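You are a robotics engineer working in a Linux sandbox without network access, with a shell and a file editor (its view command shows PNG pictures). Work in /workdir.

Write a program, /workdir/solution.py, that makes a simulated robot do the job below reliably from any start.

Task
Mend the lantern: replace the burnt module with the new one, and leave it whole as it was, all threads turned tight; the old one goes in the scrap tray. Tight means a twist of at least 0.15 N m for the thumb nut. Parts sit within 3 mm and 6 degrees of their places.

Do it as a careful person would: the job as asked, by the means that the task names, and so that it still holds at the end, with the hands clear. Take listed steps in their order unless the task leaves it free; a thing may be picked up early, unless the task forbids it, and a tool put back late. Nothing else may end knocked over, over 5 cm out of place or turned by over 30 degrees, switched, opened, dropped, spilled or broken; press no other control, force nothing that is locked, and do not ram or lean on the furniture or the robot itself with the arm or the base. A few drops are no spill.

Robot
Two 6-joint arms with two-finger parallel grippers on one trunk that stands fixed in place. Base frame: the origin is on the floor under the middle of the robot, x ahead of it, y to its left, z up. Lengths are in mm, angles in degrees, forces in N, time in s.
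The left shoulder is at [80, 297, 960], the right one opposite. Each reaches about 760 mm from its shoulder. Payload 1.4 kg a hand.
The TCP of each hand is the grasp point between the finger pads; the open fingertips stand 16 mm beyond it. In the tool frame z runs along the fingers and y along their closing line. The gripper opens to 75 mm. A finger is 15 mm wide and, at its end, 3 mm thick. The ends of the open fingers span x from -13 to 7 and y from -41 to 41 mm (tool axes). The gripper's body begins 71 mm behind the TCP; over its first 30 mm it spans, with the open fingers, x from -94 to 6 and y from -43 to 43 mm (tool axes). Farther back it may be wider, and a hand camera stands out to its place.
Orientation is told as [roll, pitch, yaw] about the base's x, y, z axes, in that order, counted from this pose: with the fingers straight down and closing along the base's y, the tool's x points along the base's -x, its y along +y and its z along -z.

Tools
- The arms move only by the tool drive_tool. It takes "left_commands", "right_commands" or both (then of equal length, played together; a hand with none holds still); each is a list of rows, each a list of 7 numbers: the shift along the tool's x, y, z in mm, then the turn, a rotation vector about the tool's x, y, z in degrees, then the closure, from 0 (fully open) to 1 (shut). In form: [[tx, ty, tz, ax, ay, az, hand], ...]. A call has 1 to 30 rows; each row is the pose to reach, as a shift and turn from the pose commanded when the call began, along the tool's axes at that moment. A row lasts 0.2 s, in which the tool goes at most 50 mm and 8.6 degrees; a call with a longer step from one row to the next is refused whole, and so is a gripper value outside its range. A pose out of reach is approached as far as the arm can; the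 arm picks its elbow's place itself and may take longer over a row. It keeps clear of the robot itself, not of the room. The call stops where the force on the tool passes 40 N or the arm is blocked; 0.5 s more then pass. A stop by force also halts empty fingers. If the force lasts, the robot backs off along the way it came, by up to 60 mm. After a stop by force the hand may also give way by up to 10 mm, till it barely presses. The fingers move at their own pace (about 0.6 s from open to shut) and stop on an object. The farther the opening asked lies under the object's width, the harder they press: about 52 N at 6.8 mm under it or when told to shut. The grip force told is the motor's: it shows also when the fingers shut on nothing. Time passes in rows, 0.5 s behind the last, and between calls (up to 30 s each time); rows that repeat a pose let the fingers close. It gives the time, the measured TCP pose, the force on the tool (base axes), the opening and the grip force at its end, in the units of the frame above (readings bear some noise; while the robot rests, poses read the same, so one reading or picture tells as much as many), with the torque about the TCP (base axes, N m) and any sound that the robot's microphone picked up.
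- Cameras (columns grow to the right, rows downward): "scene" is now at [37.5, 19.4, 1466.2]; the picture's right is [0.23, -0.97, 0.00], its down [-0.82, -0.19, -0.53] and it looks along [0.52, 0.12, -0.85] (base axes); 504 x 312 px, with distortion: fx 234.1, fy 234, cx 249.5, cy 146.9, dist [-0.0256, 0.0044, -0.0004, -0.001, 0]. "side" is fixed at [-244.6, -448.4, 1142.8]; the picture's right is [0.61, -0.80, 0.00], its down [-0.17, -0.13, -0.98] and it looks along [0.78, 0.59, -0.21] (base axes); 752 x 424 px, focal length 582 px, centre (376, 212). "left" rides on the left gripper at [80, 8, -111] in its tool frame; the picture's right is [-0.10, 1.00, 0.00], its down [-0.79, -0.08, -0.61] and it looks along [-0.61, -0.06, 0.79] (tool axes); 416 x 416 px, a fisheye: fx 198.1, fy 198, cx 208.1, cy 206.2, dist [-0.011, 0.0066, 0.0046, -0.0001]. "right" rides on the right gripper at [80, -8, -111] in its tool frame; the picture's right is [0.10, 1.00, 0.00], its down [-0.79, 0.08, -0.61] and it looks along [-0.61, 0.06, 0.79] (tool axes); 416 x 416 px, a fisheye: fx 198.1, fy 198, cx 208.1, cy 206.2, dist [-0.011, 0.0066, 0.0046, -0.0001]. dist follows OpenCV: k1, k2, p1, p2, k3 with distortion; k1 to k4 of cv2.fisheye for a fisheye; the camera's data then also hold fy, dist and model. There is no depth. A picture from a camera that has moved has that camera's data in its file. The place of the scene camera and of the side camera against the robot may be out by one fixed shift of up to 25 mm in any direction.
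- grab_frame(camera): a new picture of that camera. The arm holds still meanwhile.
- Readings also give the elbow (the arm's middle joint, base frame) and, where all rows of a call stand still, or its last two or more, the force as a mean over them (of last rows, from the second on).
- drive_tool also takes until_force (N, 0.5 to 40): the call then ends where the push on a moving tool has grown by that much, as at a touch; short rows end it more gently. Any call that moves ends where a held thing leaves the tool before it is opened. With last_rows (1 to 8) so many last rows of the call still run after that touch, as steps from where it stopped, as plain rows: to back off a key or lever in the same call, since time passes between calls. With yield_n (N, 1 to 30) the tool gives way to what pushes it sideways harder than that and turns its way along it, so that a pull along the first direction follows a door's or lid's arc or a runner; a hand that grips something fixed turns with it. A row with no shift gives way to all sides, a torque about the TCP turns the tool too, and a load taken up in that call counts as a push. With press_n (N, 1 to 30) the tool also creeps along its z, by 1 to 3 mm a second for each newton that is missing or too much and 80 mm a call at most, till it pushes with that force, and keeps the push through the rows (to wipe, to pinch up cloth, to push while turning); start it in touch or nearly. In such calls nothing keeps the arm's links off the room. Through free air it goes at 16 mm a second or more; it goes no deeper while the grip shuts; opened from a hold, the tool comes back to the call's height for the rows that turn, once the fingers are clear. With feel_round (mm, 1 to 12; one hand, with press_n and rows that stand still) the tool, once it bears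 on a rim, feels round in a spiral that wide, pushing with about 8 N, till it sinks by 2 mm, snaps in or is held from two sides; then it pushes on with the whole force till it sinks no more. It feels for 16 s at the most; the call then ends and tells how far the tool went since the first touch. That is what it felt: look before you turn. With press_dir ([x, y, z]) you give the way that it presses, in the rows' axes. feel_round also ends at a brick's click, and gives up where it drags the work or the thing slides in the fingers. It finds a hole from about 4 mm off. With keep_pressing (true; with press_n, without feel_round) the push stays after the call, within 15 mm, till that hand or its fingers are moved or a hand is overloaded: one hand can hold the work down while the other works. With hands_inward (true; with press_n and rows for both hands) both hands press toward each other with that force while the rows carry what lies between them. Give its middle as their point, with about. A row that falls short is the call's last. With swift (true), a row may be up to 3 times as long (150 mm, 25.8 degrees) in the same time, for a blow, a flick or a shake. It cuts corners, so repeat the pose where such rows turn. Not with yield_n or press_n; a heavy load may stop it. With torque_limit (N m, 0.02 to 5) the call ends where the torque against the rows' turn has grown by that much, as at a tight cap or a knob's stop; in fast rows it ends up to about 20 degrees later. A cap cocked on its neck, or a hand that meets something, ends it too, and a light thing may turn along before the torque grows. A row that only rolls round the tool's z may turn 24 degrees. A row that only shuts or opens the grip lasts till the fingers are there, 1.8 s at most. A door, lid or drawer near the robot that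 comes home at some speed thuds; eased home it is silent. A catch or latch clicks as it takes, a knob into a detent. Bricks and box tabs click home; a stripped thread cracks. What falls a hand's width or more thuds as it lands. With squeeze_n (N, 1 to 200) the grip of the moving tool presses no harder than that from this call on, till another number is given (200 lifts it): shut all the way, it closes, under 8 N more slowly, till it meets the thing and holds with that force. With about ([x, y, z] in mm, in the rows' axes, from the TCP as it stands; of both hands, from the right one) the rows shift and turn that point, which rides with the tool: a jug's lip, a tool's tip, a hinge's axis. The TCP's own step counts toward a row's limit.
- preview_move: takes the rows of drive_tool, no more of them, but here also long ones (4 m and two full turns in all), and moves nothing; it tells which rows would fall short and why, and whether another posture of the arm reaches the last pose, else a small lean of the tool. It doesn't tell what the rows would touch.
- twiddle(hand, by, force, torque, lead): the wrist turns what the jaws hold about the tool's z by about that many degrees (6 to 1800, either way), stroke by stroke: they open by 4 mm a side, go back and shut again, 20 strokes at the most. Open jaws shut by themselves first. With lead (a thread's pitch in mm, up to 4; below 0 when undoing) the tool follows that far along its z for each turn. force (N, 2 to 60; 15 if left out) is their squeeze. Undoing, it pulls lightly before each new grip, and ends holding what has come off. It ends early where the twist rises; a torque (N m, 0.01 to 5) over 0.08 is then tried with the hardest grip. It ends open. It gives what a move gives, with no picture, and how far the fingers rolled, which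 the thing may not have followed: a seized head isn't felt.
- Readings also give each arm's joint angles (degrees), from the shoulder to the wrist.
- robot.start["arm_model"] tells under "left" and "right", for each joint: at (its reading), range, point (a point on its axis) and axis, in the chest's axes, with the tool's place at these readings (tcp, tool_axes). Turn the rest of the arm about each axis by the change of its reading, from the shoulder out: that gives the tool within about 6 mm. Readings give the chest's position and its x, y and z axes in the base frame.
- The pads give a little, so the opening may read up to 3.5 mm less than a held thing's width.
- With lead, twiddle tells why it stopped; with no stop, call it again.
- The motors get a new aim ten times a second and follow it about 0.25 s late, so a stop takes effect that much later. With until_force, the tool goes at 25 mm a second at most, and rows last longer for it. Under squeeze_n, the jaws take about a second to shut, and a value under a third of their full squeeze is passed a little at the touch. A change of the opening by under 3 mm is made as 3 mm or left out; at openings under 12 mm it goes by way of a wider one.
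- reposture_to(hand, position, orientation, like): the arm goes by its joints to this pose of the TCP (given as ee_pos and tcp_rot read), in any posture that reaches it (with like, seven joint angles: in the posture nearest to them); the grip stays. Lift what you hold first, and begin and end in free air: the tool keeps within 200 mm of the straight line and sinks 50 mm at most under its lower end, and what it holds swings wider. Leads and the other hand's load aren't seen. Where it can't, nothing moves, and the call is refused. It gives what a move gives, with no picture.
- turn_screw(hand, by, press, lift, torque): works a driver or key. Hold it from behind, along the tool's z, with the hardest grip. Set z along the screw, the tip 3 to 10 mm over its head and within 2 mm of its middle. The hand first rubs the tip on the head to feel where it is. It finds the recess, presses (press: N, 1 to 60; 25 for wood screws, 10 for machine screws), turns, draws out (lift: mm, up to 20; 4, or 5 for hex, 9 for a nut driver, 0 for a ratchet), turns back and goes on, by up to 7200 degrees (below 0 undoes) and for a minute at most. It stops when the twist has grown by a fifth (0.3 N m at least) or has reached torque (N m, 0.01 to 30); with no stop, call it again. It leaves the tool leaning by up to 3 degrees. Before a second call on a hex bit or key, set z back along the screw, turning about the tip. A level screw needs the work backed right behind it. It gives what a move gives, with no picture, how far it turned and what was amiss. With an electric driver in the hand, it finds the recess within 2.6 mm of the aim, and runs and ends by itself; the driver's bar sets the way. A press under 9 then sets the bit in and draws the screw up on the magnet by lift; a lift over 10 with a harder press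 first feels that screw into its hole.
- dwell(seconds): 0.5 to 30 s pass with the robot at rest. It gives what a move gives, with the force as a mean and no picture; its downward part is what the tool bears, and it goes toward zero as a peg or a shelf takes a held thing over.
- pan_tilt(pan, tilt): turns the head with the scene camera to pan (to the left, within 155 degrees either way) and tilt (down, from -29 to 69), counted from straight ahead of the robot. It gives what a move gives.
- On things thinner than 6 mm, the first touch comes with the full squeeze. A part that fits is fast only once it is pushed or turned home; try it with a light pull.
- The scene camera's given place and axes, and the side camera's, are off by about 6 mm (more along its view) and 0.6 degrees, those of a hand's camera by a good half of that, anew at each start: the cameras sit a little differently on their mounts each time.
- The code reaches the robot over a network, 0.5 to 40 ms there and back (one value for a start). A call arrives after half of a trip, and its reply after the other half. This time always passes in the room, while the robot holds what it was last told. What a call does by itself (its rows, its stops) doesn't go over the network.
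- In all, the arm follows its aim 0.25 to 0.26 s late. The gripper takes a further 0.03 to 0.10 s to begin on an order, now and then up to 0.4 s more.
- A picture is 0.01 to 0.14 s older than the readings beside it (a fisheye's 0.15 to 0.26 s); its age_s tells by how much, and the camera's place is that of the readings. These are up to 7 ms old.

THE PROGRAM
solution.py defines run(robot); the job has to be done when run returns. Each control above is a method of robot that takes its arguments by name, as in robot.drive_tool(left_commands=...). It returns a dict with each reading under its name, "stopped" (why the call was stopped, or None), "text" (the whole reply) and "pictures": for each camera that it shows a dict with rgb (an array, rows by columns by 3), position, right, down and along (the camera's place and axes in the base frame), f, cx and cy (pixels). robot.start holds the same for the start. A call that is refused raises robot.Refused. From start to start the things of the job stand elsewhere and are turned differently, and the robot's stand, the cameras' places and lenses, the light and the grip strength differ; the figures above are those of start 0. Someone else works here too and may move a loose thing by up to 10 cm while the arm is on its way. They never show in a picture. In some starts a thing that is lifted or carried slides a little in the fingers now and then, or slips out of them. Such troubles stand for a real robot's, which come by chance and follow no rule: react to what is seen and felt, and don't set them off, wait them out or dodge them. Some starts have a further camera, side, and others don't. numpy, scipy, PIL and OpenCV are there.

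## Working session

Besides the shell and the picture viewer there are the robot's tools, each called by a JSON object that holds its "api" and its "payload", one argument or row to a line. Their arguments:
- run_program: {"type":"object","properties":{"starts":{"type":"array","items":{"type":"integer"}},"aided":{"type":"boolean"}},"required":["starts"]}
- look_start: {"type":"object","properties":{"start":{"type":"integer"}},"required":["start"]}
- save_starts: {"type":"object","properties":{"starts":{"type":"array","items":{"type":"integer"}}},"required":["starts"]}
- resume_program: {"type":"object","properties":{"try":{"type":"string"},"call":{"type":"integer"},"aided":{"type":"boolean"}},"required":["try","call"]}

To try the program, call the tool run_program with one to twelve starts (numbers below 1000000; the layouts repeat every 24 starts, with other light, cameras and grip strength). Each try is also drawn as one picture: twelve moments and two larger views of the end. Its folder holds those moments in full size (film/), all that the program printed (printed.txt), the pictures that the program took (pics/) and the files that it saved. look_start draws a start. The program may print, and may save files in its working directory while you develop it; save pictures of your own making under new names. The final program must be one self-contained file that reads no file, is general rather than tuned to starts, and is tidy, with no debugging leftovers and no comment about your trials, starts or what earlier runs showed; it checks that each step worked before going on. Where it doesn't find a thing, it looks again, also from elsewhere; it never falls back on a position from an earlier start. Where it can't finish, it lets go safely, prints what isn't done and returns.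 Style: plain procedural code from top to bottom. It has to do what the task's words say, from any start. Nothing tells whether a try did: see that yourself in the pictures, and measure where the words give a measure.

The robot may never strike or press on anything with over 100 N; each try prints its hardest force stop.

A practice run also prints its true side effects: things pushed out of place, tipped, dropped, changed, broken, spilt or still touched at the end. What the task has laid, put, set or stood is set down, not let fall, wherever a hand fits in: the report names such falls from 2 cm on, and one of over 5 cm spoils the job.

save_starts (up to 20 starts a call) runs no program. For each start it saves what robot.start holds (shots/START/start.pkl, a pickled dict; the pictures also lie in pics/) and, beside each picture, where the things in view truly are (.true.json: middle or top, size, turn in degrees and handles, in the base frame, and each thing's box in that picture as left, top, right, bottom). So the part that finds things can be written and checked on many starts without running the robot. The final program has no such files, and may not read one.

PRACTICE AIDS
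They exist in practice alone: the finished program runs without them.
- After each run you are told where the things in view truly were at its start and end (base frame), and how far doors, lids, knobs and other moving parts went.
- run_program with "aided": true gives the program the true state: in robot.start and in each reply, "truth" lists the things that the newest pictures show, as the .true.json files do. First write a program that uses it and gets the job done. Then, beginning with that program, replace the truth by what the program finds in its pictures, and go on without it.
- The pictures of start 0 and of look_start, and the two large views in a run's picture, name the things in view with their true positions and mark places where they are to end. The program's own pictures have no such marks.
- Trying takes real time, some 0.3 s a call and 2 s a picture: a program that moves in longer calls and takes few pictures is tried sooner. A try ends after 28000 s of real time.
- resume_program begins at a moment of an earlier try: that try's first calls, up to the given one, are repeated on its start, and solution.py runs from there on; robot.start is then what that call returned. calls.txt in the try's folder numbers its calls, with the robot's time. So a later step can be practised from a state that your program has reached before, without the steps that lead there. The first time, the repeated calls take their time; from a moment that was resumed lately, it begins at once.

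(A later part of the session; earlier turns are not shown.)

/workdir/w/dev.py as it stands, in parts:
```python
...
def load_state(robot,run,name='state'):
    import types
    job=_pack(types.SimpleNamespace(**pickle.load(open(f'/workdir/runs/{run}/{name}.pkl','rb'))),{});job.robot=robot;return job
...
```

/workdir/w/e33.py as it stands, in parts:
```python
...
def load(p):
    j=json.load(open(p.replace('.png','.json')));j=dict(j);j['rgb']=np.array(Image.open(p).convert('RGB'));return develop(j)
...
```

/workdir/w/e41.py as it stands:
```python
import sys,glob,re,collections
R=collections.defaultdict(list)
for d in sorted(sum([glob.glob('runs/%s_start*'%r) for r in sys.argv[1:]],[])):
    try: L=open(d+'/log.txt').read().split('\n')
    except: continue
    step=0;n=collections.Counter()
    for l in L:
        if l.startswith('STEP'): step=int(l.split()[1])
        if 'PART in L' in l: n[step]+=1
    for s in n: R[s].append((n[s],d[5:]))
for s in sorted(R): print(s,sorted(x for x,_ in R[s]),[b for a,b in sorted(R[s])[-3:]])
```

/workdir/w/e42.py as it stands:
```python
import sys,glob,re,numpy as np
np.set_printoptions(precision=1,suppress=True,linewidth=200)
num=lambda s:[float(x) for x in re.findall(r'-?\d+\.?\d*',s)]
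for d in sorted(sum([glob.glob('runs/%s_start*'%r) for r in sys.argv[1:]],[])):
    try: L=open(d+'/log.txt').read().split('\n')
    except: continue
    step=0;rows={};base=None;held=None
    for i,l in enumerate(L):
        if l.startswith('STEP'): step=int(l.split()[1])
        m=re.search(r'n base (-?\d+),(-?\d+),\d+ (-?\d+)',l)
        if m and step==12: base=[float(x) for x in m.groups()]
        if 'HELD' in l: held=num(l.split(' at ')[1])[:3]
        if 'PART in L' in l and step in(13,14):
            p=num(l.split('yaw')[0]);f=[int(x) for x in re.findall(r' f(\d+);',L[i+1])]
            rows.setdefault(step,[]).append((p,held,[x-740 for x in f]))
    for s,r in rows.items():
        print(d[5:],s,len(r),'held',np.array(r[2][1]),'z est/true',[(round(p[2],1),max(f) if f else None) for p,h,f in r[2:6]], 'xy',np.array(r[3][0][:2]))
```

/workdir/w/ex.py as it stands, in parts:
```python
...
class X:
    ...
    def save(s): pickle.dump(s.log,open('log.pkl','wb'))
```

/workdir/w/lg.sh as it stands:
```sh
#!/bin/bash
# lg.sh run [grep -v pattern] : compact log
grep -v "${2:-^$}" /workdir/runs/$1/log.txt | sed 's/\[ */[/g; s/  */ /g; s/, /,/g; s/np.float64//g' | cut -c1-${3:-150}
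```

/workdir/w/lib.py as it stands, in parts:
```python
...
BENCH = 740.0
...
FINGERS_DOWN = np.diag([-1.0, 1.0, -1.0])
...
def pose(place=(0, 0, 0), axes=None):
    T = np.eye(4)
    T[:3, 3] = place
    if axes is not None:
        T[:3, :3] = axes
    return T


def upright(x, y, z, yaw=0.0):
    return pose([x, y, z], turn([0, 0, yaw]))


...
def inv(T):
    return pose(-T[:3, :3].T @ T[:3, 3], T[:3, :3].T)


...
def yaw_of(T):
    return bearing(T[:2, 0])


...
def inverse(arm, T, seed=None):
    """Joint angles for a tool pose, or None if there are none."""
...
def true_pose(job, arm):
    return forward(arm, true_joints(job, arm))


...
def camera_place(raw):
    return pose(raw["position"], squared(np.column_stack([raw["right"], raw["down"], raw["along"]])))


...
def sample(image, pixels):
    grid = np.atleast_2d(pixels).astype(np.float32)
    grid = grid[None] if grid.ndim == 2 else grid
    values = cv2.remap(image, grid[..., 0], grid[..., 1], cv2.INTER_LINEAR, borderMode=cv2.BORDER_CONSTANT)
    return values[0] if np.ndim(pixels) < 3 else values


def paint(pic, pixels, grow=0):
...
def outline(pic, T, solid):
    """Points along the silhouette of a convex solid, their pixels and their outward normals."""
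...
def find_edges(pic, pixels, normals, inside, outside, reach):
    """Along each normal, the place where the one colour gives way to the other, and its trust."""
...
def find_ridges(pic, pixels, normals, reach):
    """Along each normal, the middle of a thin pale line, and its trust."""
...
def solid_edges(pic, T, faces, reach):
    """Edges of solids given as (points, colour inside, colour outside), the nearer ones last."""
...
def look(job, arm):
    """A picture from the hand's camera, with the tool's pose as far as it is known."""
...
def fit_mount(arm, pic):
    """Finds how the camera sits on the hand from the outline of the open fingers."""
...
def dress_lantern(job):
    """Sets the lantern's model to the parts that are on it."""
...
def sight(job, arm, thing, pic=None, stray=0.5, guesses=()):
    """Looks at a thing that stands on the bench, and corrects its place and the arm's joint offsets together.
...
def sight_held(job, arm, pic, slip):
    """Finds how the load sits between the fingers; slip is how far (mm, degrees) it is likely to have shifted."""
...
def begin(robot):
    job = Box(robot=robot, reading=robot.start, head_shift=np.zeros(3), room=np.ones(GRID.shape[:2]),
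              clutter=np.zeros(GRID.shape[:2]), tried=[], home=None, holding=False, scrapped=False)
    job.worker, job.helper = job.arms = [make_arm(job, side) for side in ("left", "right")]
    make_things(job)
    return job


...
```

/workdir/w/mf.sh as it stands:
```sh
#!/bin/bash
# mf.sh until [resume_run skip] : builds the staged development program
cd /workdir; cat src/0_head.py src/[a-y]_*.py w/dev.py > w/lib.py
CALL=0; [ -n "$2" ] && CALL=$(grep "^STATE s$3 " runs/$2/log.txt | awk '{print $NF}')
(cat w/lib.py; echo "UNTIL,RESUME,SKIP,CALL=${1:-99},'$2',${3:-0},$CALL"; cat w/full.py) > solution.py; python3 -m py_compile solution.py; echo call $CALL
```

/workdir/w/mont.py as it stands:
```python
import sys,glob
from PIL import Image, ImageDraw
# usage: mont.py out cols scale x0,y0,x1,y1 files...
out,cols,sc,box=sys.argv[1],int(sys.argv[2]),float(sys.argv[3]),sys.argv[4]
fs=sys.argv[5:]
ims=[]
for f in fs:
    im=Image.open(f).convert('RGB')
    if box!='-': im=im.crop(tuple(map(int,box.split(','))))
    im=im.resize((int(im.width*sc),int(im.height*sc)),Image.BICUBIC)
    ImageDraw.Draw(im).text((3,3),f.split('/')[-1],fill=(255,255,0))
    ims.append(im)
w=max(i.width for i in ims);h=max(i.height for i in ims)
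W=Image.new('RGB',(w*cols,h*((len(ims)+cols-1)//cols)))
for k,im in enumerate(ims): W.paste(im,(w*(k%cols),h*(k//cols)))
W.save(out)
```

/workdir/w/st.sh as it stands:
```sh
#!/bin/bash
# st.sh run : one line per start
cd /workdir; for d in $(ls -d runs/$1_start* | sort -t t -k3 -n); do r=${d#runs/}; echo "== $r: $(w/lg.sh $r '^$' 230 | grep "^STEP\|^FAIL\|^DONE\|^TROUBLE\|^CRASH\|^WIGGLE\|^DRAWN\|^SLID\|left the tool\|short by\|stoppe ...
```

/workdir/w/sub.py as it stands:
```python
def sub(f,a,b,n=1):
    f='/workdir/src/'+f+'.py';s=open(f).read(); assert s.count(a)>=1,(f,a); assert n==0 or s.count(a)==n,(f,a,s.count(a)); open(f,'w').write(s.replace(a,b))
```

```bash
cd /workdir; cat runs/070_start300/pics/480_left.json; echo; w/lg.sh 071_start300 '^$' 170 | grep "MOUNT"; w/lg.sh 071_start300 '^$' 170 | sed -n '/^STEP 13/,/^STEP 14/p' | grep "SEE\|HELD\|PART" | head -24; python3 - <<'EOF'
import pickle,numpy as np
np.set_printoptions(precision=2,suppress=True,linewidth=200)
for s in (2,4,8,12,13,14):
    j=pickle.load(open(f'/workdir/runs/071_start300/s{s}.pkl','rb'));print(s,j['worker'].offset,np.sqrt(np.diag(j['worker'].spread)))
EOF
```

```text
{"position": [302.4, 38.6, 986.7], "right": [-0.9046, 0.4203, -0.0719], "down": [0.2606, 0.6786, 0.6867], "along": [0.3375, 0.6024, -0.7233], "f": 198.1, "cx": 208.1, "cy": 206.2, "fy": 198.0, "dist": [-0.011, 0.0066, 0.0046, -0.0001], "model": "fisheye", "age_s": 0.186}
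 MOUNT right [0.22 -1.43 -0.57 -0.15 -0.1 0.16] 82.79 0.14
 MOUNT right [-0.14 -1.44 0.29 0.03 0.01 -0. ] 12.61 0.25
 MOUNT left [-5.17 -0.75 0.65 -0. -0.13 0.02] 74.7 0.14
 MOUNT left [-3.6 -1.28 -1.71 0.01 -0.06 0.02] 5.46 0.11
 MOUNT left [-4.92 -0.71 0.35 0.02 -0.06 -0. ] 13.61 0.09
 MOUNT left [-5.06 -0.71 0.94 0.02 -0.04 -0.01] 39.15 0.11
 MOUNT left [-5.01 -0.75 0.79 0. -0.05 -0.01] 34.45 0.1
 MOUNT left [-4.98 -0.73 0.73 0.01 -0.05 -0.02] 30.7 0.09
 MOUNT left [-3.84 -1.16 -1.47 0.02 -0.06 0. ] 27.63 0.14
 MOUNT right [0.3 -1.38 -0.51 0.03 -0.08 0.02] 63.78 0.14
 MOUNT left [-3.76 -1.12 -1.45 0.05 -0.11 0.02] 53.88 0.12
 MOUNT left [-3.7 -1.06 -1.45 0.08 -0.14 0.01] 53.65 0.11
 MOUNT left [-4.96 -0.61 0.71 0.04 -0.12 0.01] 59.73 0.09
 MOUNT left [-4.95 -0.6 0.63 0.02 -0.15 0.06] 109.78 0.1
 SEE 324 thumb nut rms 0.15 sup 33 / 34 dq [0.1 -0.02 -0.08 -0.03 -0. 0.02] dW [-1.73 1.81 -0.27] -> [415. 303.4] -0.1
 SEE 326 thumb nut rms 0.18 sup 38 / 40 dq [-0.06 -0.15 0.04 0.01 0.06 -0.02] dW [0.7 -0.3 0.32] -> [415.7 303.7] 0.5
 SEE 328 thumb nut rms 0.22 sup 40 / 44 dq [-0.03 -0.04 0.01 0.01 0.01 -0.01] dW [0.06 -0.1 -0.12] -> [415.8 303.2] 0.0
 HELD 332 thumb nut rms 0.14 sup 20 / 44 dx [-0.11 0.07 0.69 -0.01 0.1 -0. ] at [-1.4 0.1 21. ] tilt 0.0
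 HELD 334 thumb nut rms 0.32 sup 19 / 44 dx [-0.41 -0.08 0.65 0.01 0.13 0. ] at [-1.8 -0. 21.6] tilt 0.2
 SEE 334 lantern rms 0.36 sup 105 / 262 dq [-0.2 -0.02 -0.04 -0.06 -0.12 0.01] dW [-3.1 0.47 0.99] -> [369. 177.1] 81.5
 PART in L [-40.29 0.18 144.12] yaw -4.27 tilt [-0.09 0.07]
 HELD 336 thumb nut rms 0.11 sup 19 / 44 dx [-0.03 0. 0.1 -0. -0.02 -0. ] at [-1.8 -0. 21.7] tilt 0.1
 SEE 336 lantern rms 0.29 sup 98 / 258 dq [-0.02 -0.05 -0.02 0.01 0.04 0.07] dW [-0.17 -0.12 -0.33] -> [368.7 175.9] 81.0
 PART in L [-46.03 2.29 144.14] yaw -3.24 tilt [-0.15 -0.34]
 HELD 338 thumb nut rms 0.18 sup 20 / 44 dx [-0.01 -0.04 0. 0.01 0. 0. ] at [-1.8 -0. 21.7] tilt 0.1
 SEE 338 lantern rms 0.24 sup 92 / 264 dq [-0.03 -0.06 -0.06 -0.06 -0.01 -0.08] dW [-0.32 0.13 0.75] -> [368.4 175.5] 81.7
 PART in L [-46.7 0.13 133.84] yaw -4.31 tilt [-0.05 -0.01]
 HELD 340 thumb nut rms 0.06 sup 21 / 44 dx [0. 0.04 -0. -0. -0. -0. ] at [-1.8 0. 21.7] tilt 0.1
 SEE 340 lantern rms 0.2 sup 83 / 271 dq [-0.02 -0.01 0.07 -0.03 -0.06 -0. ] dW [-0.36 -0.41 -0.1 ] -> [368.7 174.9] 81.5
 PART in L [-46.11 0.13 124.44] yaw -3.38 tilt [0.08 -0.15]
 HELD 342 thumb nut rms 0.11 sup 21 / 44 dx [-0.05 0.01 -0.02 -0. -0.01 -0. ] at [-1.9 0. 21.7] tilt 0.1
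 SEE 342 lantern rms 0.19 sup 79 / 273 dq [0. 0. 0.02 -0.05 -0.04 0.01] dW [0.13 -0.27 -0.48] -> [369. 174.9] 81.0
 PART in L [-45.51 0.23 122.01] yaw -3.07 tilt [-0.06 -0.02]
 SEE 345 lantern rms 0.22 sup 110 / 292 dq [0.13 0.17 0.05 0.05 0.23 0.04] dW [1.33 0.99 -0.28] -> [368.2 176.4] 80.8
 SEE 348 lantern rms 0.2 sup 126 / 294 dq [-0.11 0.05 -0.05 0.02 0.09 0.02] dW [-0.64 1.6 -1.73] -> [366.8 176.7] 79.2
 SEE 351 lantern rms 0.18 sup 106 / 293 dq [0.01 -0.01 -0.01 0.03 0.03 0.01] dW [0.2 0.14 -0.75] -> [366.5 176.3] 78.3
 SEE 354 lantern rms 0.2 sup 113 / 295 dq [-0.06 -0.01 -0.02 -0.02 0.07 -0. ] dW [-0.69 0.12 -0.07] -> [366.2 175.7] 78.2
 SEE 357 lantern rms 0.16 sup 105 / 294 dq [0.04 -0.04 -0.02 0.04 0.04 0. ] dW [0.41 -0.08 -0.17] -> [366.3 175.8] 78.0
2 [ 0.   -0.13  0.09  1.04 -1.2  -1.98] [0.46 0.47 0.63 0.33 0.1  0.49 2.78 2.14 0.62]
4 [ 0.    0.26 -0.35  1.08 -1.52 -2.37] [0.67 0.55 0.71 0.35 0.15 1.31 3.23 3.29 4.94]
8 [ 0.    0.51 -0.68  1.51 -0.99 -1.71] [0.39 0.31 0.51 0.4  0.28 0.84 2.35 3.33 4.75]
12 [ 0.    0.23  0.09  0.83 -1.1  -1.72] [0.41 0.36 0.48 0.24 0.12 0.69 2.41 1.88 0.88]
13 [ 0.    0.09 -0.16  0.85 -0.72 -1.59] [0.78 0.57 0.75 0.23 0.1  1.13 4.46 2.89 1.41]
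14 [ 0.    0.12 -0.51  0.64 -0.21 -1.28] [0.85 0.63 0.79 0.2  0.16 1.33 4.75 3.42 1.58]
```

```bash
cd /workdir; cat > w/e44.py <<'EOF'
import sys,json,os
os.chdir('/tmp')
exec(''.join(open('/workdir/src/'+f).read() for f in sorted(os.listdir('/workdir/src')))+open('/workdir/w/dev.py').read())
from PIL import Image
say=lambda *a:None
keep=lambda *a:None
P='/workdir/runs/070_start300/pics/'
class Rb: pass
rb=Rb();rb.start=pickle.load(open('/workdir/shots/300/start.pkl','rb'))
job=begin(rb);arm=job.worker;nominal=arm.mount.copy()
old=load_state(rb,'071_start300','s12');arm.mount=old.worker.mount;arm.mounted=200;arm.offset=old.worker.offset.copy();arm.spread=old.worker.spread.copy()
Q=[None];W=[75]
joints=lambda job,arm:Q[0]
opening=lambda job,arm:W[0]
def show(n,w):
    raw=json.load(open(P+'%03d_left.json'%n));raw['rgb']=np.array(Image.open(P+'%03d_left.png'%n).convert('RGB'))
    q=inverse(arm,camera_place(raw)@inv(nominal),Q[0])
    if Q[0] is not None: arm.travel+=np.abs(q-Q[0])+(2 if w<30 else 0)
    Q[0]=q;W[0]=w;rb.grab_frame=lambda camera:{'pictures':{'left':raw}}
    return look(job,arm)
def overlay(pic,T,faces,name,extra=None):
    S=4;im=cv2.resize(pic.raw[90:290,110:290],None,fx=S,fy=S,interpolation=cv2.INTER_CUBIC).copy()
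    f=lambda p:tuple(np.round((p-[110,90]+.5)*S-.5).astype(int).tolist())
    for solid,_,_ in faces:
        for p in outline(pic,T,solid)[1]: cv2.circle(im,f(p),1,(255,255,255),-1)
    pts,e,nr,tr=solid_edges(pic,T,faces,2.5)
    for p,t in zip(e,tr):
        if t>.3: cv2.circle(im,f(p),2,(0,0,255),-1)
    Image.fromarray(im).save('/workdir/w/o_%s.png'%name)
for n in job.nuts: n.fitted=False
dress_lantern(job)
job.lantern.pose=upright(373,174,BENCH,87)
FITS=[]
seen=lambda job,arm,thing,pic,fit,start:FITS.append(fit)
seen_held=lambda *a:None
if __name__=='__main__':
  for n in (376,376,376): print(n,sight(job,arm,job.lantern,show(n,75),5),FITS[-1].support,job.lantern.pose[:2,3],arm.offset)
  nut=job.nuts[0];arm.load=nut;nut.held=pose([-1,0,21.3],FINGERS_DOWN)
  for n in [389,391,393,395,397,399,401,404,406,409,411,413,415,417,420,422,424,426,428,430,433,435,437,440,442,444,446,472,474,476,478,480]:
    pic=show(n,21.8);sight_held(job,arm,pic,1.5 if n in(389,472) else .2);ok=sight(job,arm,job.lantern,pic,3 if n in(389,472) else .5)
    T=inv(job.lantern.pose)@true_pose(job,arm)@nut.held
    print(n,ok,'sup',int(FITS[-1].support),'L',job.lantern.pose[:2,3],round(yaw_of(job.lantern.pose),1),'off',arm.offset,'nut',T[:3,3],T[:2,2]*57.3)
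    if n in(393,397,446,474,478,480): overlay(pic,FITS[-1].T,job.lantern.faces,str(n))
EOF
python3 w/e44.py; python3 w/mont.py w/a.png 3 0.7 - w/o_393.png w/o_397.png w/o_446.png w/o_474.png w/o_478.png w/o_480.png
```

```text
376 True 157.9183807373047 [359.23 171.89] [ 0.    0.47 -0.27  0.82 -1.14 -1.79]
376 True 159.99932861328125 [359.28 171.66] [ 0.    0.46 -0.28  0.8  -1.17 -1.79]
376 True 160.0894775390625 [359.29 171.53] [ 0.    0.46 -0.28  0.8  -1.19 -1.79]
389 True sup 86 L [355.54 167.37] 86.2 off [ 0.    0.47 -0.42  0.84 -1.22 -1.67] nut [-39.52  -1.37 143.83] [-0.33  0.06]
391 True sup 83 L [355.38 167.56] 85.9 off [ 0.    0.49 -0.45  0.88 -1.23 -1.69] nut [-45.59   1.62 144.35] [-0.55 -0.15]
393 True sup 91 L [355.85 167.74] 86.1 off [ 0.    0.43 -0.42  0.86 -1.35 -1.66] nut [-45.19  -0.07 133.93] [-0.26  0.25]
395 True sup 82 L [355.68 167.27] 86.2 off [ 0.    0.37 -0.43  0.88 -1.44 -1.65] nut [-47.66  -0.42 127.87] [-0.28  0.48]
397 True sup 78 L [355.32 166.52] 86.1 off [ 0.    0.37 -0.44  0.86 -1.56 -1.66] nut [-46.    -0.47 126.71] [-0.04  0.07]
399 True sup 73 L [355.15 166.08] 86.1 off [ 0.    0.37 -0.43  0.87 -1.7  -1.66] nut [-47.5    0.67 127.94] [-0.04  0.12]
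401 True sup 75 L [354.84 165.36] 86.0 off [ 0.    0.36 -0.44  0.87 -1.79 -1.65] nut [-45.91  -0.11 127.31] [-0.12  0.48]
404 True sup 84 L [354.78 165.2 ] 85.9 off [ 0.    0.4  -0.36  0.79 -1.63 -1.63] nut [-47.07   0.96 143.41] [-0.43  0.33]
406 True sup 78 L [354.99 165.62] 86.1 off [ 0.    0.36 -0.36  0.78 -1.76 -1.65] nut [-45.95   0.62 133.98] [-0.35 -0.02]
409 True sup 75 L [354.69 165.02] 85.9 off [ 0.    0.32 -0.39  0.79 -1.88 -1.63] nut [-48.47  -0.95 128.18] [-0.09  0.68]
411 True sup 78 L [354.59 164.7 ] 85.9 off [ 0.    0.33 -0.37  0.83 -1.96 -1.63] nut [-46.93   0.05 128.21] [0.04 0.37]
413 True sup 85 L [354.48 164.68] 86.0 off [ 0.    0.32 -0.4   0.83 -1.99 -1.64] nut [-47.56   1.98 128.41] [-0.19  0.58]
415 True sup 74 L [354.08 164.07] 85.7 off [ 0.    0.32 -0.41  0.86 -2.13 -1.62] nut [-49.16  -0.78 128.55] [-0.15  0.74]
417 True sup 87 L [354.28 164.43] 86.0 off [ 0.    0.32 -0.39  0.88 -2.1  -1.65] nut [-46.51   1.72 128.39] [-0.34  0.96]
420 True sup 91 L [354.34 164.11] 85.9 off [ 0.    0.24 -0.44  0.77 -1.83 -1.6 ] nut [-47.17   1.24 144.57] [-0.84  0.68]
422 True sup 84 L [354.74 164.72] 86.1 off [ 0.    0.26 -0.37  0.81 -1.9  -1.61] nut [-47.5    1.96 134.48] [-0.64  0.68]
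424 True sup 81 L [354.46 164.8 ] 86.0 off [ 0.    0.3  -0.4   0.85 -1.99 -1.6 ] nut [-50.55   0.95 128.19] [-0.12  0.63]
426 True sup 87 L [354.4  164.64] 85.9 off [ 0.    0.32 -0.38  0.87 -2.05 -1.6 ] nut [-47.03   0.21 128.18] [-0.55  1.03]
428 True sup 82 L [354.64 164.81] 86.1 off [ 0.    0.28 -0.38  0.87 -1.97 -1.6 ] nut [-48.18   3.16 128.29] [-0.36  1.12]
430 True sup 85 L [354.51 165.02] 85.9 off [ 0.    0.32 -0.4   0.88 -1.99 -1.59] nut [-50.58   0.86 128.31] [-0.39  1.05]
433 True sup 88 L [354.79 165.07] 86.0 off [ 0.    0.33 -0.29  0.73 -1.73 -1.53] nut [-49.13   2.67 144.42] [-1.12  1.46]
435 True sup 91 L [355.16 165.44] 86.1 off [ 0.    0.23 -0.3   0.72 -1.81 -1.51] nut [-48.32  -0.22 134.97] [-0.92  1.49]
437 True sup 87 L [355.35 165.48] 86.3 off [ 0.    0.17 -0.3   0.71 -1.79 -1.51] nut [-49.29   2.61 128.35] [-0.65  1.14]
440 True sup 86 L [355.81 165.77] 86.3 off [ 0.    0.14 -0.28  0.66 -1.75 -1.51] nut [-50.1    3.43 128.65] [-0.59  1.49]
442 True sup 89 L [356.16 166.07] 86.5 off [ 0.    0.14 -0.26  0.62 -1.69 -1.51] nut [-50.16   3.24 128.43] [-1.03  1.73]
444 True sup 88 L [356.52 166.41] 86.6 off [ 0.    0.12 -0.25  0.57 -1.58 -1.51] nut [-49.16   6.14 128.46] [-0.93  1.76]
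446 True sup 89 L [356.89 166.71] 86.6 off [ 0.    0.09 -0.24  0.58 -1.52 -1.5 ] nut [-50.78   5.69 128.36] [-1.32  2.07]
472 True sup 99 L [356.02 166.26] 86.2 off [ 0.    0.16 -0.15  0.58 -1.42 -1.53] nut [-47.47   6.17 142.71] [-1.79  2.36]
474 True sup 96 L [356.08 166.4 ] 86.1 off [ 0.    0.15 -0.16  0.63 -1.44 -1.54] nut [-49.38   8.24 143.64] [-1.83  2.58]
476 True sup 95 L [356.57 167.39] 86.4 off [ 0.    0.13 -0.22  0.66 -1.47 -1.55] nut [-50.91   7.56 133.32] [-2.01  3.5 ]
478 True sup 97 L [356.95 167.84] 86.3 off [ 0.    0.05 -0.25  0.75 -1.43 -1.59] nut [-51.37  10.14 123.88] [-2.44  3.7 ]
480 True sup 97 L [356.67 167.18] 86.0 off [ 0.    0.07 -0.21  0.74 -1.35 -1.62] nut [-52.06  10.19 123.27] [-2.31  4.62]
```

View /workdir/w/a.png

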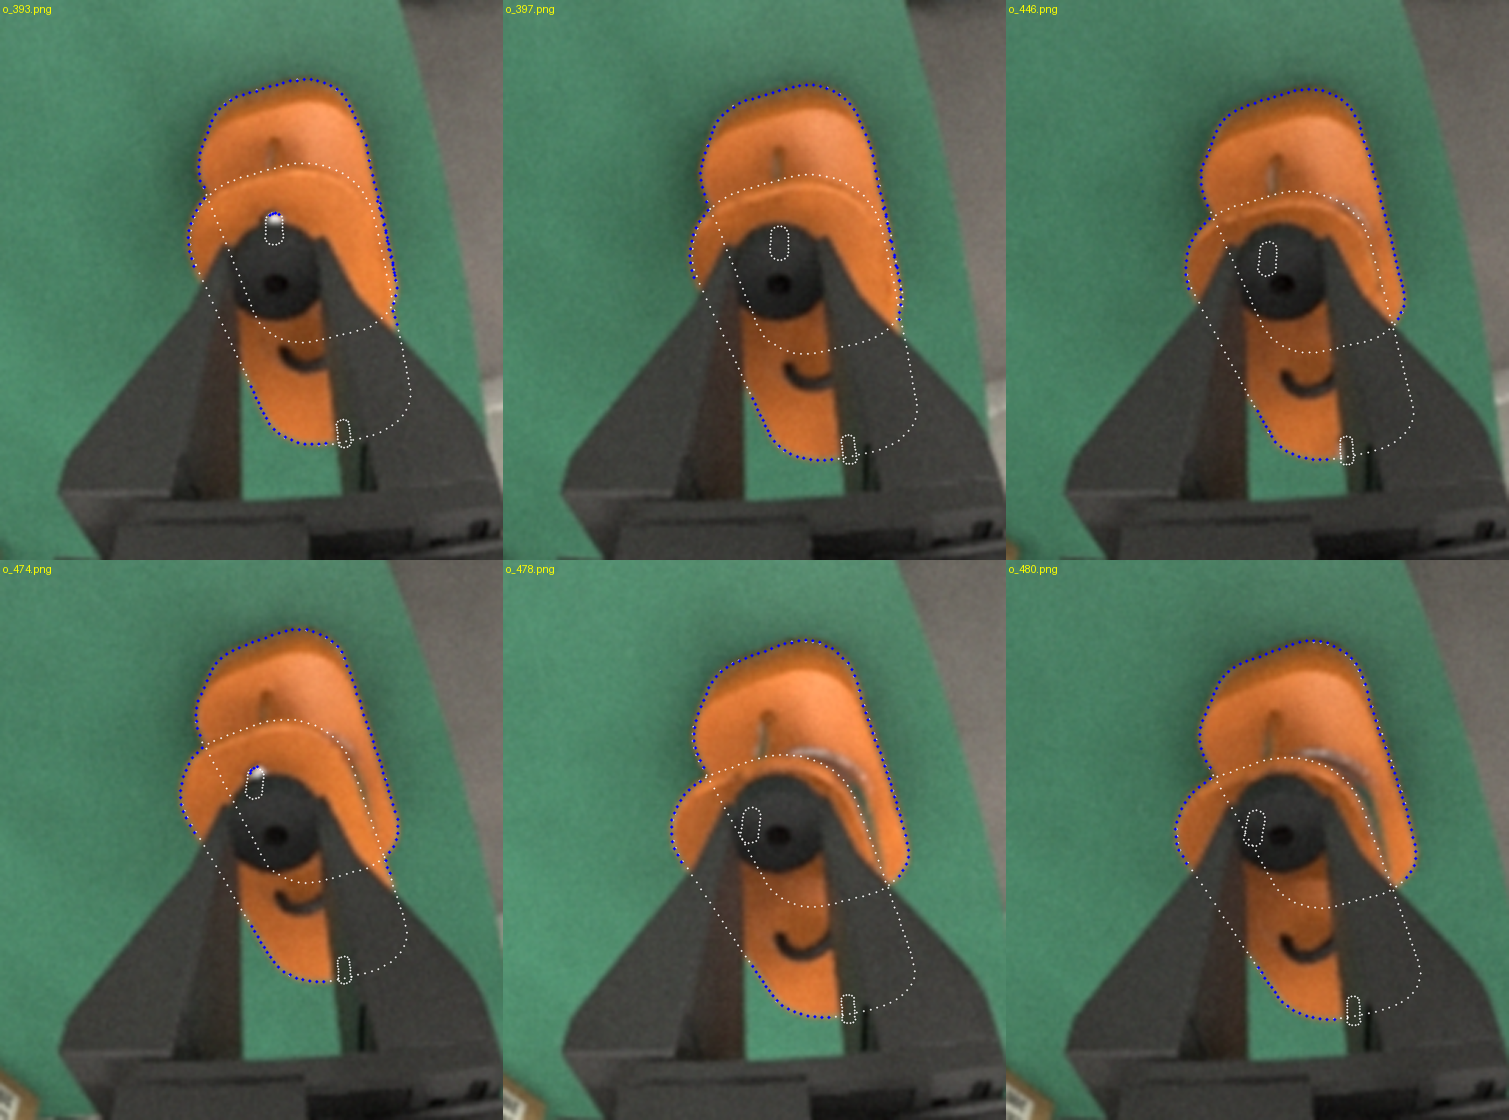

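```bash
cd /workdir; cat > w/e45.py <<'EOF'
__name__='x'
exec(open('/workdir/w/e44.py').read())
import copy
base_arm=copy.deepcopy(vars(arm))
def trial(label,extra=2,hood=True,mount=None,heldx=-1,verbose=False):
    vars(arm).update(copy.deepcopy(base_arm));Q[0]=None
    if mount is not None: arm.mount=mount
    job.hood.fitted=True;dress_lantern(job);job.lantern.pose=upright(373,174,BENCH,87);job.lantern.seen_by=None
    for n in (376,376,376): sight(job,arm,job.lantern,show(n,75),5)
    job.hood.fitted=hood;dress_lantern(job)
    nut=job.nuts[0];arm.load=nut;nut.held=pose([heldx,0,21.3],FINGERS_DOWN)
    sight_held(job,arm,show(387,21.8),1.5);out=[]
    for n in [389,391,393,395,397,399,401,404,406,409,411,413,415,417,420,422,424,426,428,430,433,435,437,440,442,444,446,472,474,476,478,480]:
        pic=show(n,21.8);arm.travel+=extra;sight_held(job,arm,pic,1.5 if n in(389,472) else .2);ok=sight(job,arm,job.lantern,pic,3 if n in(389,472) else .5)
        T=inv(job.lantern.pose)@true_pose(job,arm)@nut.held
        if n in (397,417,430,446,480) or verbose: print(label,n,ok,int(FITS[-1].support),'off',arm.offset,'nut',T[:3,3],T[:2,2]*57.3,'held',nut.held[:3,3],nut.held[:2,2]*57.3)
if 1:
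    trial('travel',8);trial('nohood',5,False)
    for n in (17,24,26,28,40,104,161,178,183,185,187,194,199,202,373,376):
        try: pic=show(n,75)
        except Exception as e: continue
        m=arm.mount;arm.mount=nominal;f=fit_mount(arm,pic);arm.mount=m;print(n,f.x,round(f.support))
EOF
python3 w/e45.py
```

```text
travel 397 True 71 off [ 0.    0.5  -0.52  0.99 -2.06 -1.68] nut [-45.06  -1.31 126.58] [ 0.36 -0.26] held [-2.1   0.01 21.61] [ 0.1 -0. ]
travel 417 True 67 off [ 0.    1.11 -1.22  2.01 -4.4  -1.32] nut [-42.83  -2.57 129.01] [ 1.42 -0.85] held [-2.08  0.01 21.57] [ 0.11 -0.01]
travel 430 True 70 off [ 0.    1.12 -1.33  2.19 -5.21 -1.25] nut [-45.44  -4.02 130.  ] [ 2.18 -1.18] held [-2.07 -0.02 21.56] [ 0.12 -0.  ]
travel 446 True 61 off [ 0.    1.45 -1.62  2.57 -6.18 -1.15] nut [-43.57  -2.37 129.77] [ 2.24 -1.46] held [-2.08 -0.04 21.51] [0.14 0.  ]
travel 480 True 48 off [ 0.    2.29 -2.37  4.05 -8.35 -0.9 ] nut [-41.75  -3.6  124.81] [ 2.82 -1.04] held [ 0.36 -0.12 22.14] [-0.2   0.02]
nohood 397 True 63 off [ 0.    0.34 -0.42  0.94 -1.24 -1.65] nut [-46.83  -0.39 126.43] [-0.37  0.12] held [-2.1   0.01 21.61] [ 0.1 -0. ]
nohood 417 True 64 off [ 0.    0.23 -0.37  0.92 -1.09 -1.64] nut [-48.4    2.47 127.97] [-1.27  1.35] held [-2.08  0.01 21.57] [ 0.11 -0.01]
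nohood 430 True 65 off [ 0.    0.19 -0.36  0.9  -1.23 -1.61] nut [-52.02   1.52 128.22] [-1.08  1.39] held [-2.07 -0.02 21.56] [ 0.12 -0.  ]
nohood 446 True 64 off [ 0.    0.17 -0.34  0.92 -1.24 -1.58] nut [-51.51   5.16 127.97] [-1.74  1.87] held [-2.08 -0.04 21.51] [0.14 0.  ]
nohood 480 True 67 off [ 0.    0.31 -0.41  1.24 -1.69 -1.6 ] nut [-51.73   8.45 122.79] [-2.27  3.98] held [ 0.36 -0.12 22.14] [-0.2   0.02]
17 [-5.06 -0.75  0.49 -0.   -0.14  0.02] 75
24 [-4.08 -0.84 -2.01  0.   -0.07  0.02] 3
26 [-5.13 -0.67  0.16  0.02 -0.07  0.01] 15
28 [-5.12 -0.75  0.56  0.02 -0.06 -0.02] 33
40 [-4.11 -1.01 -1.58  0.05 -0.09  0.  ] 28
104 [0. 0. 0. 0. 0. 0.] 0
161 [ 2.12 -1.75  0.72  0.    0.02  0.03] 2
178 [  9.92   3.17 -23.41   0.27  -0.24  -0.2 ] 35
183 [-4.95 -0.63  0.37  0.04 -0.2   0.04] 110
185 [-3.8  -1.13 -1.86  0.1  -0.15 -0.01] 51
187 [-3.68 -1.09 -1.8   0.09 -0.19  0.03] 51
194 [-3.23  8.25 -2.37 -0.05 -0.16 -0.03] 47
199 [-4.84 -0.7   0.23 -0.01 -0.19  0.03] 101
202 [-3.48  5.25 -1.97  0.02 -0.14 -0.04] 47
373 [ 13.03   2.11 -28.04   0.27  -0.26  -0.15] 35
376 [-3.97 -0.97 -1.46  0.1  -0.17  0.01] 53
```

```bash
cd /workdir/w; python3 - <<'EOF'
from sub import sub
sub('c_cam','''    """Edges of solids given as (points, colour inside, colour outside), the nearer ones last."""
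    cover, found = pic.hidden, []
    for solid, inside, outside in reversed(faces):
        rim, pixels, normals = outline(pic, T, solid)
        shown = sample(cover, pixels) < 0.5
        if inside == "glass":
            edges, trust = find_ridges(pic, pixels, normals, reach)
        else:
            edges, trust = find_edges(pic, pixels, normals, getattr(pic, inside), getattr(pic, outside), reach)
            cover = np.maximum(cover, paint(pic, pixels, 2))
        found.append((rim, edges, normals, trust * shown))
''','''    """Edges of solids given as (points, colour inside, colour outside), the nearer ones last.

    A solid hides the edges behind it, and an edge in front of it cannot show against the green bench.
    """
    outlines, found = [outline(pic, T, solid) for solid, _, _ in faces], []
    masks = [paint(pic, pixels, 2) * (inside != "glass") for (_, pixels, _), (_, inside, _) in zip(outlines, faces)]
    for i, ((rim, pixels, normals), (_, inside, outside)) in enumerate(zip(outlines, faces)):
        covers = [pic.hidden] + masks[i + 1:] + (masks[:i] if outside == "green" else [])
        shown = np.max([sample(cover, pixels) for cover in covers], 0) < 0.5
        if inside == "glass":
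            edges, trust = find_ridges(pic, pixels, normals, reach)
        else:
            edges, trust = find_edges(pic, pixels, normals, getattr(pic, inside), getattr(pic, outside), reach)
        found.append((rim, edges, normals, trust * shown))
''')
EOF
cd /workdir; sed -i 's/^if 1:$/trial("travel",8);trial("travel15",15)\nif 0:/' w/e45.py; python3 w/e45.py
```

```text
travel 397 True 88 off [ 0.    0.07 -0.28  0.51 -1.22 -1.67] nut [-46.65   0.76 127.38] [-0.2   0.65] held [-2.1   0.01 21.61] [ 0.1 -0. ]
travel 417 True 91 off [ 0.   -0.06 -0.1   0.32 -1.1  -1.63] nut [-48.08   3.68 128.51] [-1.03  1.93] held [-2.08  0.01 21.57] [ 0.11 -0.01]
travel 430 True 89 off [ 0.   -0.05 -0.13  0.36 -0.98 -1.6 ] nut [-52.1    2.85 128.53] [-1.09  2.01] held [-2.07 -0.02 21.56] [ 0.12 -0.  ]
travel 446 True 92 off [ 0.   -0.13 -0.03  0.31 -1.01 -1.6 ] nut [-51.52   6.56 128.34] [-1.7   2.53] held [-2.08 -0.04 21.51] [0.14 0.  ]
travel 480 True 97 off [ 0.   -0.06 -0.06  0.64 -1.16 -1.7 ] nut [-52.25  10.41 123.23] [-2.46  4.78] held [ 0.36 -0.12 22.14] [-0.2   0.02]
travel15 397 True 88 off [ 0.    0.04 -0.24  0.5  -1.21 -1.68] nut [-46.68   0.79 127.41] [-0.2   0.66] held [-2.1   0.01 21.61] [ 0.1 -0. ]
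travel15 417 True 91 off [ 0.   -0.1  -0.04  0.3  -1.07 -1.63] nut [-48.1    3.7  128.49] [-1.05  1.95] held [-2.08  0.01 21.57] [ 0.11 -0.01]
travel15 430 True 89 off [ 0.   -0.09 -0.07  0.35 -0.96 -1.6 ] nut [-52.15   2.85 128.56] [-1.11  2.02] held [-2.07 -0.02 21.56] [ 0.12 -0.  ]
travel15 446 True 92 off [ 0.   -0.2   0.03  0.3  -0.99 -1.62] nut [-51.57   6.61 128.4 ] [-1.71  2.55] held [-2.08 -0.04 21.51] [0.14 0.  ]
travel15 480 True 97 off [ 0.   -0.1  -0.    0.61 -1.16 -1.73] nut [-52.22  10.39 123.17] [-2.46  4.79] held [ 0.36 -0.12 22.14] [-0.2   0.02]
```

```bash
cd /workdir; w/mf.sh 99; sync
```

```text
call 0
```

{"api": "run_program", "payload": {
  "starts": [300,106,100,70,65,45,46,47],
  "aided": true
}}

```text
start 300: the program ran to its end; ended at 1017 s after 633 calls; force stops 0; side effects: none; picture: runs/075_start300/film.png
truly, at the start (base frame, mm): lantern base middle [442.0, -66.0, 804.0], turned -80.0 degrees; new module middle [581.0, 180.0, 760.0], turned -49.0 degrees; cone reflector middle [442.0, -66.0, 811.0], turned -80.0 degrees; lantern globe middle [442.0, -66.0, 818.0], turned -80.0 degrees; lantern hood middle [442.0, -66.0, 860.0], turned -80.0 degrees; thumb nut middle [434.0, -19.0, 863.0], turned -80.0 degrees; thumb nut middle [450.0, -112.0, 863.0], turned -80.0 degrees; burnt module middle [442.0, -66.0, 812.0], turned -80.0 degrees; scrap tray top [600.0, -46.0, 744.0], turned -179.0 degrees; scrap tray middle [600.0, -46.0, 753.0], turned -179.0 degrees
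truly, at the end (base frame, mm): lantern base middle [440.0, -64.0, 804.0], turned -79.0 degrees; new module middle [440.0, -64.0, 812.0], turned -79.0 degrees; cone reflector middle [440.0, -64.0, 811.0], turned -78.0 degrees; lantern globe middle [440.0, -64.0, 818.0], turned -78.0 degrees; lantern hood middle [439.0, -64.0, 860.0], turned -80.0 degrees; thumb nut middle [432.0, -18.0, 863.0], turned -84.0 degrees; thumb nut middle [449.0, -110.0, 863.0], turned -51.0 degrees; burnt module middle [598.0, -46.0, 764.0], turned -59.0 degrees; scrap tray top [600.0, -46.0, 744.0], turned -179.0 degrees; round lens middle [435.0, 520.0, 745.0], turned -90.0 degrees; wide reflector middle [525.0, 510.0, 751.0], turned -90.0 degrees
The lantern is mended.

start 106: the program ran to its end; ended at 1277 s after 848 calls; force stops 0; side effects: none; picture: runs/075_start106/film.png
truly, at the start (base frame, mm): lantern base middle [456.0, -72.0, 804.0], turned -85.0 degrees; new module middle [565.0, 202.0, 760.0], turned 45.0 degrees; cone reflector middle [456.0, -72.0, 811.0], turned -85.0 degrees; lantern globe middle [456.0, -72.0, 818.0], turned -85.0 degrees; lantern hood middle [456.0, -72.0, 860.0], turned -85.0 degrees; thumb nut middle [451.0, -25.0, 863.0], turned -85.0 degrees; thumb nut middle [460.0, -119.0, 863.0], turned -85.0 degrees; burnt module middle [456.0, -72.0, 812.0], turned -85.0 degrees; scrap tray top [615.0, -70.0, 744.0], turned -90.0 degrees; scrap tray middle [615.0, -70.0, 753.0], turned -90.0 degrees
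truly, at the end (base frame, mm): lantern base middle [455.0, -68.0, 804.0], turned -85.0 degrees; new module middle [454.0, -68.0, 812.0], turned 94.0 degrees; cone reflector middle [454.0, -67.0, 811.0], turned -82.0 degrees; lantern globe middle [454.0, -68.0, 818.0], turned -116.0 degrees; lantern hood middle [454.0, -68.0, 860.0], turned -86.0 degrees; thumb nut middle [451.0, -21.0, 863.0], turned -88.0 degrees; thumb nut middle [458.0, -115.0, 863.0], turned -113.0 degrees; burnt module middle [614.0, -72.0, 764.0], turned -58.0 degrees; scrap tray top [615.0, -70.0, 744.0], turned -90.0 degrees; round lens middle [435.0, 620.0, 745.0], turned -90.0 degrees; wide reflector middle [525.0, 610.0, 751.0], turned -90.0 degrees
Trouble: the globe did not go in.
Trouble: the globe slipped out of the fingers.
The lantern is mended.

start 100: the program ran to its end; ended at 537 s after 307 calls; force stops 0; side effects: none; picture: runs/075_start100/film.png
truly, at the start (base frame, mm): lantern base middle [391.0, 114.0, 804.0], turned -54.0 degrees; new module middle [506.0, 78.0, 760.0], turned 95.0 degrees; cone reflector middle [391.0, 114.0, 811.0], turned -54.0 degrees; lantern globe middle [391.0, 114.0, 818.0], turned -54.0 degrees; lantern hood middle [391.0, 114.0, 860.0], turned -54.0 degrees; thumb nut middle [364.0, 153.0, 863.0], turned -54.0 degrees; thumb nut middle [419.0, 76.0, 863.0], turned -54.0 degrees; burnt module middle [391.0, 114.0, 812.0], turned -54.0 degrees; scrap tray top [353.0, -60.0, 744.0], turned -178.0 degrees; scrap tray middle [353.0, -60.0, 753.0], turned -178.0 degrees; wide reflector middle [375.0, 560.0, 751.0], turned -90.0 degrees; round lens middle [285.0, 570.0, 745.0], turned -90.0 degrees; torch bezel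 middle [465.0, 540.0, 750.0], turned -90.0 degrees
truly, at the end (base frame, mm): lantern base middle [380.0, 144.0, 804.0], turned -104.0 degrees; new module middle [380.0, 144.0, 812.0], turned 76.0 degrees; cone reflector middle [379.0, 143.0, 811.0], turned -105.0 degrees; lantern globe middle [211.0, -39.0, 772.0], turned -87.0 degrees; lantern hood middle [370.0, 362.0, 756.0], turned -23.0 degrees; thumb nut middle [331.0, 284.0, 747.0], turned 25.0 degrees; thumb nut middle [430.0, 267.0, 747.0], turned 6.0 degrees; burnt module middle [354.0, -58.0, 764.0], turned -53.0 degrees; scrap tray top [353.0, -60.0, 744.0], turned -178.0 degrees; round lens middle [285.0, 570.0, 745.0], turned -90.0 degrees; wide reflector middle [375.0, 560.0, 751.0], turned -90.0 degrees; torch bezel middle [465.0, 540.0, 750.0], turned -90.0 degrees; torch head middle [445.0, 640.0, 761.0], turned -90.0 degrees
Trouble: it found no way there; nothing moved.
Trouble: it found no way there; nothing moved.
Trouble: it found no way there; nothing moved.
Trouble: it found no way there; nothing moved.
Given up: it found no way there; nothing moved.
Not done: the globe is not in its place; the hood is not in its place; the thumb nut is not in its place; the thumb nut is not in its place; the lantern is not back where it stood.

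start 70: the program ran to its end; ended at 971 s after 633 calls; force stops 0; side effects: none; picture: runs/075_start70/film.png
truly, at the start (base frame, mm): lantern base middle [386.0, 221.0, 804.0], turned -123.0 degrees; new module middle [443.0, 415.0, 760.0], turned -163.0 degrees; cone reflector middle [386.0, 221.0, 811.0], turned -123.0 degrees; lantern globe middle [386.0, 221.0, 818.0], turned -123.0 degrees; lantern hood middle [386.0, 221.0, 860.0], turned -123.0 degrees; thumb nut middle [412.0, 260.0, 863.0], turned -123.0 degrees; thumb nut middle [361.0, 181.0, 863.0], turned -123.0 degrees; burnt module middle [386.0, 221.0, 812.0], turned -123.0 degrees; scrap tray top [397.0, 40.0, 744.0], turned 96.0 degrees; scrap tray middle [397.0, 40.0, 753.0], turned 96.0 degrees; round lens middle [285.0, 670.0, 745.0], turned -90.0 degrees; wide reflector middle [375.0, 660.0, 751.0], turned -90.0 degrees
truly, at the end (base frame, mm): lantern base middle [387.0, 225.0, 804.0], turned -125.0 degrees; new module middle [388.0, 225.0, 812.0], turned 55.0 degrees; cone reflector middle [387.0, 226.0, 811.0], turned -123.0 degrees; lantern globe middle [387.0, 225.0, 818.0], turned -123.0 degrees; lantern hood middle [387.0, 226.0, 860.0], turned -125.0 degrees; thumb nut middle [415.0, 263.0, 863.0], turned -150.0 degrees; thumb nut middle [360.0, 187.0, 863.0], turned -139.0 degrees; burnt module middle [396.0, 42.0, 764.0], turned -39.0 degrees; scrap tray top [397.0, 40.0, 744.0], turned 96.0 degrees; round lens middle [285.0, 670.0, 745.0], turned -90.0 degrees; wide reflector middle [375.0, 660.0, 751.0], turned -90.0 degrees; torch bezel middle [465.0, 640.0, 750.0], turned -90.0 degrees; torch head middle [445.0, 740.0, 761.0], turned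 -90.0 degrees
Trouble: the thumb nut slipped out of the fingers.
The lantern is mended.

start 65: the program ran to its end; ended at 1033 s after 631 calls; force stops 0; side effects: none; picture: runs/075_start65/film.png
truly, at the start (base frame, mm): lantern base middle [449.0, -9.0, 804.0], turned -95.0 degrees; new module middle [411.0, 108.0, 760.0], turned -164.0 degrees; cone reflector middle [449.0, -9.0, 811.0], turned -95.0 degrees; lantern globe middle [449.0, -9.0, 818.0], turned -95.0 degrees; lantern hood middle [449.0, -9.0, 860.0], turned -95.0 degrees; thumb nut middle [453.0, 37.0, 863.0], turned -95.0 degrees; thumb nut middle [445.0, -56.0, 863.0], turned -95.0 degrees; burnt module middle [449.0, -9.0, 812.0], turned -95.0 degrees; scrap tray top [618.0, -51.0, 744.0], turned 149.0 degrees; scrap tray middle [618.0, -51.0, 753.0], turned 149.0 degrees
truly, at the end (base frame, mm): lantern base middle [450.0, -6.0, 804.0], turned -96.0 degrees; new module middle [451.0, -6.0, 812.0], turned -96.0 degrees; cone reflector middle [451.0, -6.0, 811.0], turned -93.0 degrees; lantern globe middle [450.0, -6.0, 818.0], turned -94.0 degrees; lantern hood middle [450.0, -6.0, 860.0], turned -96.0 degrees; thumb nut middle [455.0, 41.0, 863.0], turned -107.0 degrees; thumb nut middle [446.0, -53.0, 863.0], turned -73.0 degrees; burnt module middle [618.0, -49.0, 764.0], turned 125.0 degrees; scrap tray top [618.0, -51.0, 744.0], turned 149.0 degrees; round lens middle [435.0, 520.0, 745.0], turned -90.0 degrees; wide reflector middle [525.0, 510.0, 751.0], turned -90.0 degrees
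The lantern is mended.

start 45: the program ran to its end; ended at 996 s after 642 calls; force stops 0; side effects: none; picture: runs/075_start45/film.png
truly, at the start (base frame, mm): lantern base middle [483.0, -52.0, 804.0], turned -25.0 degrees; new module middle [345.0, 85.0, 760.0], turned 165.0 degrees; cone reflector middle [483.0, -52.0, 811.0], turned -25.0 degrees; lantern globe middle [483.0, -52.0, 818.0], turned -25.0 degrees; lantern hood middle [483.0, -52.0, 860.0], turned -25.0 degrees; thumb nut middle [440.0, -32.0, 863.0], turned -25.0 degrees; thumb nut middle [526.0, -72.0, 863.0], turned -25.0 degrees; burnt module middle [483.0, -52.0, 812.0], turned -25.0 degrees; scrap tray top [515.0, -220.0, 744.0], turned -90.0 degrees; scrap tray middle [515.0, -220.0, 753.0], turned -90.0 degrees; leaflet middle [701.0, -40.0, 873.0], turned -88.0 degrees
truly, at the end (base frame, mm): lantern base middle [480.0, -50.0, 804.0], turned -23.0 degrees; new module middle [480.0, -50.0, 812.0], turned 157.0 degrees; cone reflector middle [480.0, -50.0, 811.0], turned -22.0 degrees; lantern globe middle [480.0, -51.0, 818.0], turned -22.0 degrees; lantern hood middle [480.0, -50.0, 860.0], turned -23.0 degrees; thumb nut middle [437.0, -32.0, 863.0], turned -35.0 degrees; thumb nut middle [523.0, -69.0, 863.0], turned -23.0 degrees; burnt module middle [512.0, -216.0, 764.0], turned -171.0 degrees; scrap tray top [515.0, -220.0, 744.0], turned -90.0 degrees; round lens middle [335.0, 470.0, 745.0], turned -90.0 degrees; wide reflector middle [425.0, 460.0, 751.0], turned -90.0 degrees; torch head middle [495.0, 540.0, 761.0], turned -90.0 degrees; torch bezel middle [515.0, 440.0, 750.0], turned -90.0 degrees; tail cap middle [325.0, 810.0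, 755.0], turned -78.0 degrees
The lantern is mended.

start 46: the program ran to its end; ended at 994 s after 641 calls; force stops 0; side effects: none; picture: runs/075_start46/film.png
truly, at the start (base frame, mm): lantern base middle [386.0, 221.0, 804.0], turned -123.0 degrees; new module middle [443.0, 415.0, 760.0], turned -163.0 degrees; cone reflector middle [386.0, 221.0, 811.0], turned -123.0 degrees; lantern globe middle [386.0, 221.0, 818.0], turned -123.0 degrees; lantern hood middle [386.0, 221.0, 860.0], turned -123.0 degrees; thumb nut middle [412.0, 260.0, 863.0], turned -123.0 degrees; thumb nut middle [361.0, 181.0, 863.0], turned -123.0 degrees; burnt module middle [386.0, 221.0, 812.0], turned -123.0 degrees; scrap tray top [397.0, 40.0, 744.0], turned 96.0 degrees; scrap tray middle [397.0, 40.0, 753.0], turned 96.0 degrees; round lens middle [285.0, 670.0, 745.0], turned -90.0 degrees
truly, at the end (base frame, mm): lantern base middle [385.0, 225.0, 804.0], turned -124.0 degrees; new module middle [385.0, 225.0, 812.0], turned 56.0 degrees; cone reflector middle [385.0, 225.0, 811.0], turned -120.0 degrees; lantern globe middle [385.0, 225.0, 818.0], turned -121.0 degrees; lantern hood middle [385.0, 225.0, 860.0], turned -124.0 degrees; thumb nut middle [411.0, 264.0, 863.0], turned -144.0 degrees; thumb nut middle [359.0, 185.0, 863.0], turned -107.0 degrees; burnt module middle [400.0, 39.0, 764.0], turned -38.0 degrees; scrap tray top [397.0, 40.0, 744.0], turned 96.0 degrees; round lens middle [285.0, 670.0, 745.0], turned -90.0 degrees; wide reflector middle [375.0, 660.0, 751.0], turned -90.0 degrees; torch bezel middle [465.0, 640.0, 750.0], turned -90.0 degrees; torch head middle [445.0, 740.0, 761.0], turned -90.0 degrees
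The lantern is mended.

start 47: the program ran to its end; ended at 1002 s after 619 calls; force stops 0; side effects: none; picture: runs/075_start47/film.png
truly, at the start (base frame, mm): lantern base middle [363.0, -35.0, 804.0], turned -84.0 degrees; new module middle [298.0, -318.0, 760.0], turned -138.0 degrees; cone reflector middle [363.0, -35.0, 811.0], turned -84.0 degrees; lantern globe middle [363.0, -35.0, 818.0], turned -84.0 degrees; lantern hood middle [363.0, -35.0, 860.0], turned -84.0 degrees; thumb nut middle [358.0, 12.0, 863.0], turned -84.0 degrees; thumb nut middle [368.0, -82.0, 863.0], turned -84.0 degrees; burnt module middle [363.0, -35.0, 812.0], turned -84.0 degrees; scrap tray top [404.0, -262.0, 744.0], turned 90.0 degrees; scrap tray middle [404.0, -262.0, 753.0], turned 90.0 degrees
truly, at the end (base frame, mm): lantern base middle [362.0, -29.0, 804.0], turned -84.0 degrees; new module middle [361.0, -29.0, 812.0], turned -84.0 degrees; cone reflector middle [361.0, -29.0, 811.0], turned -84.0 degrees; lantern globe middle [362.0, -28.0, 818.0], turned -84.0 degrees; lantern hood middle [362.0, -29.0, 860.0], turned -84.0 degrees; thumb nut middle [357.0, 18.0, 863.0], turned -15.0 degrees; thumb nut middle [366.0, -75.0, 863.0], turned 60.0 degrees; burnt module middle [405.0, -263.0, 764.0], turned -172.0 degrees; scrap tray top [404.0, -262.0, 744.0], turned 90.0 degrees; scrap tray middle [404.0, -262.0, 753.0], turned 90.0 degrees
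The lantern is mended.
```

```bash
cd /workdir; cp w/final_v5.py solution.py; w/st.sh 074; python3 w/e41.py 074; python3 w/e42.py 074
```

```text
ls: cannot access 'runs/074_start*': No such file or directory
```

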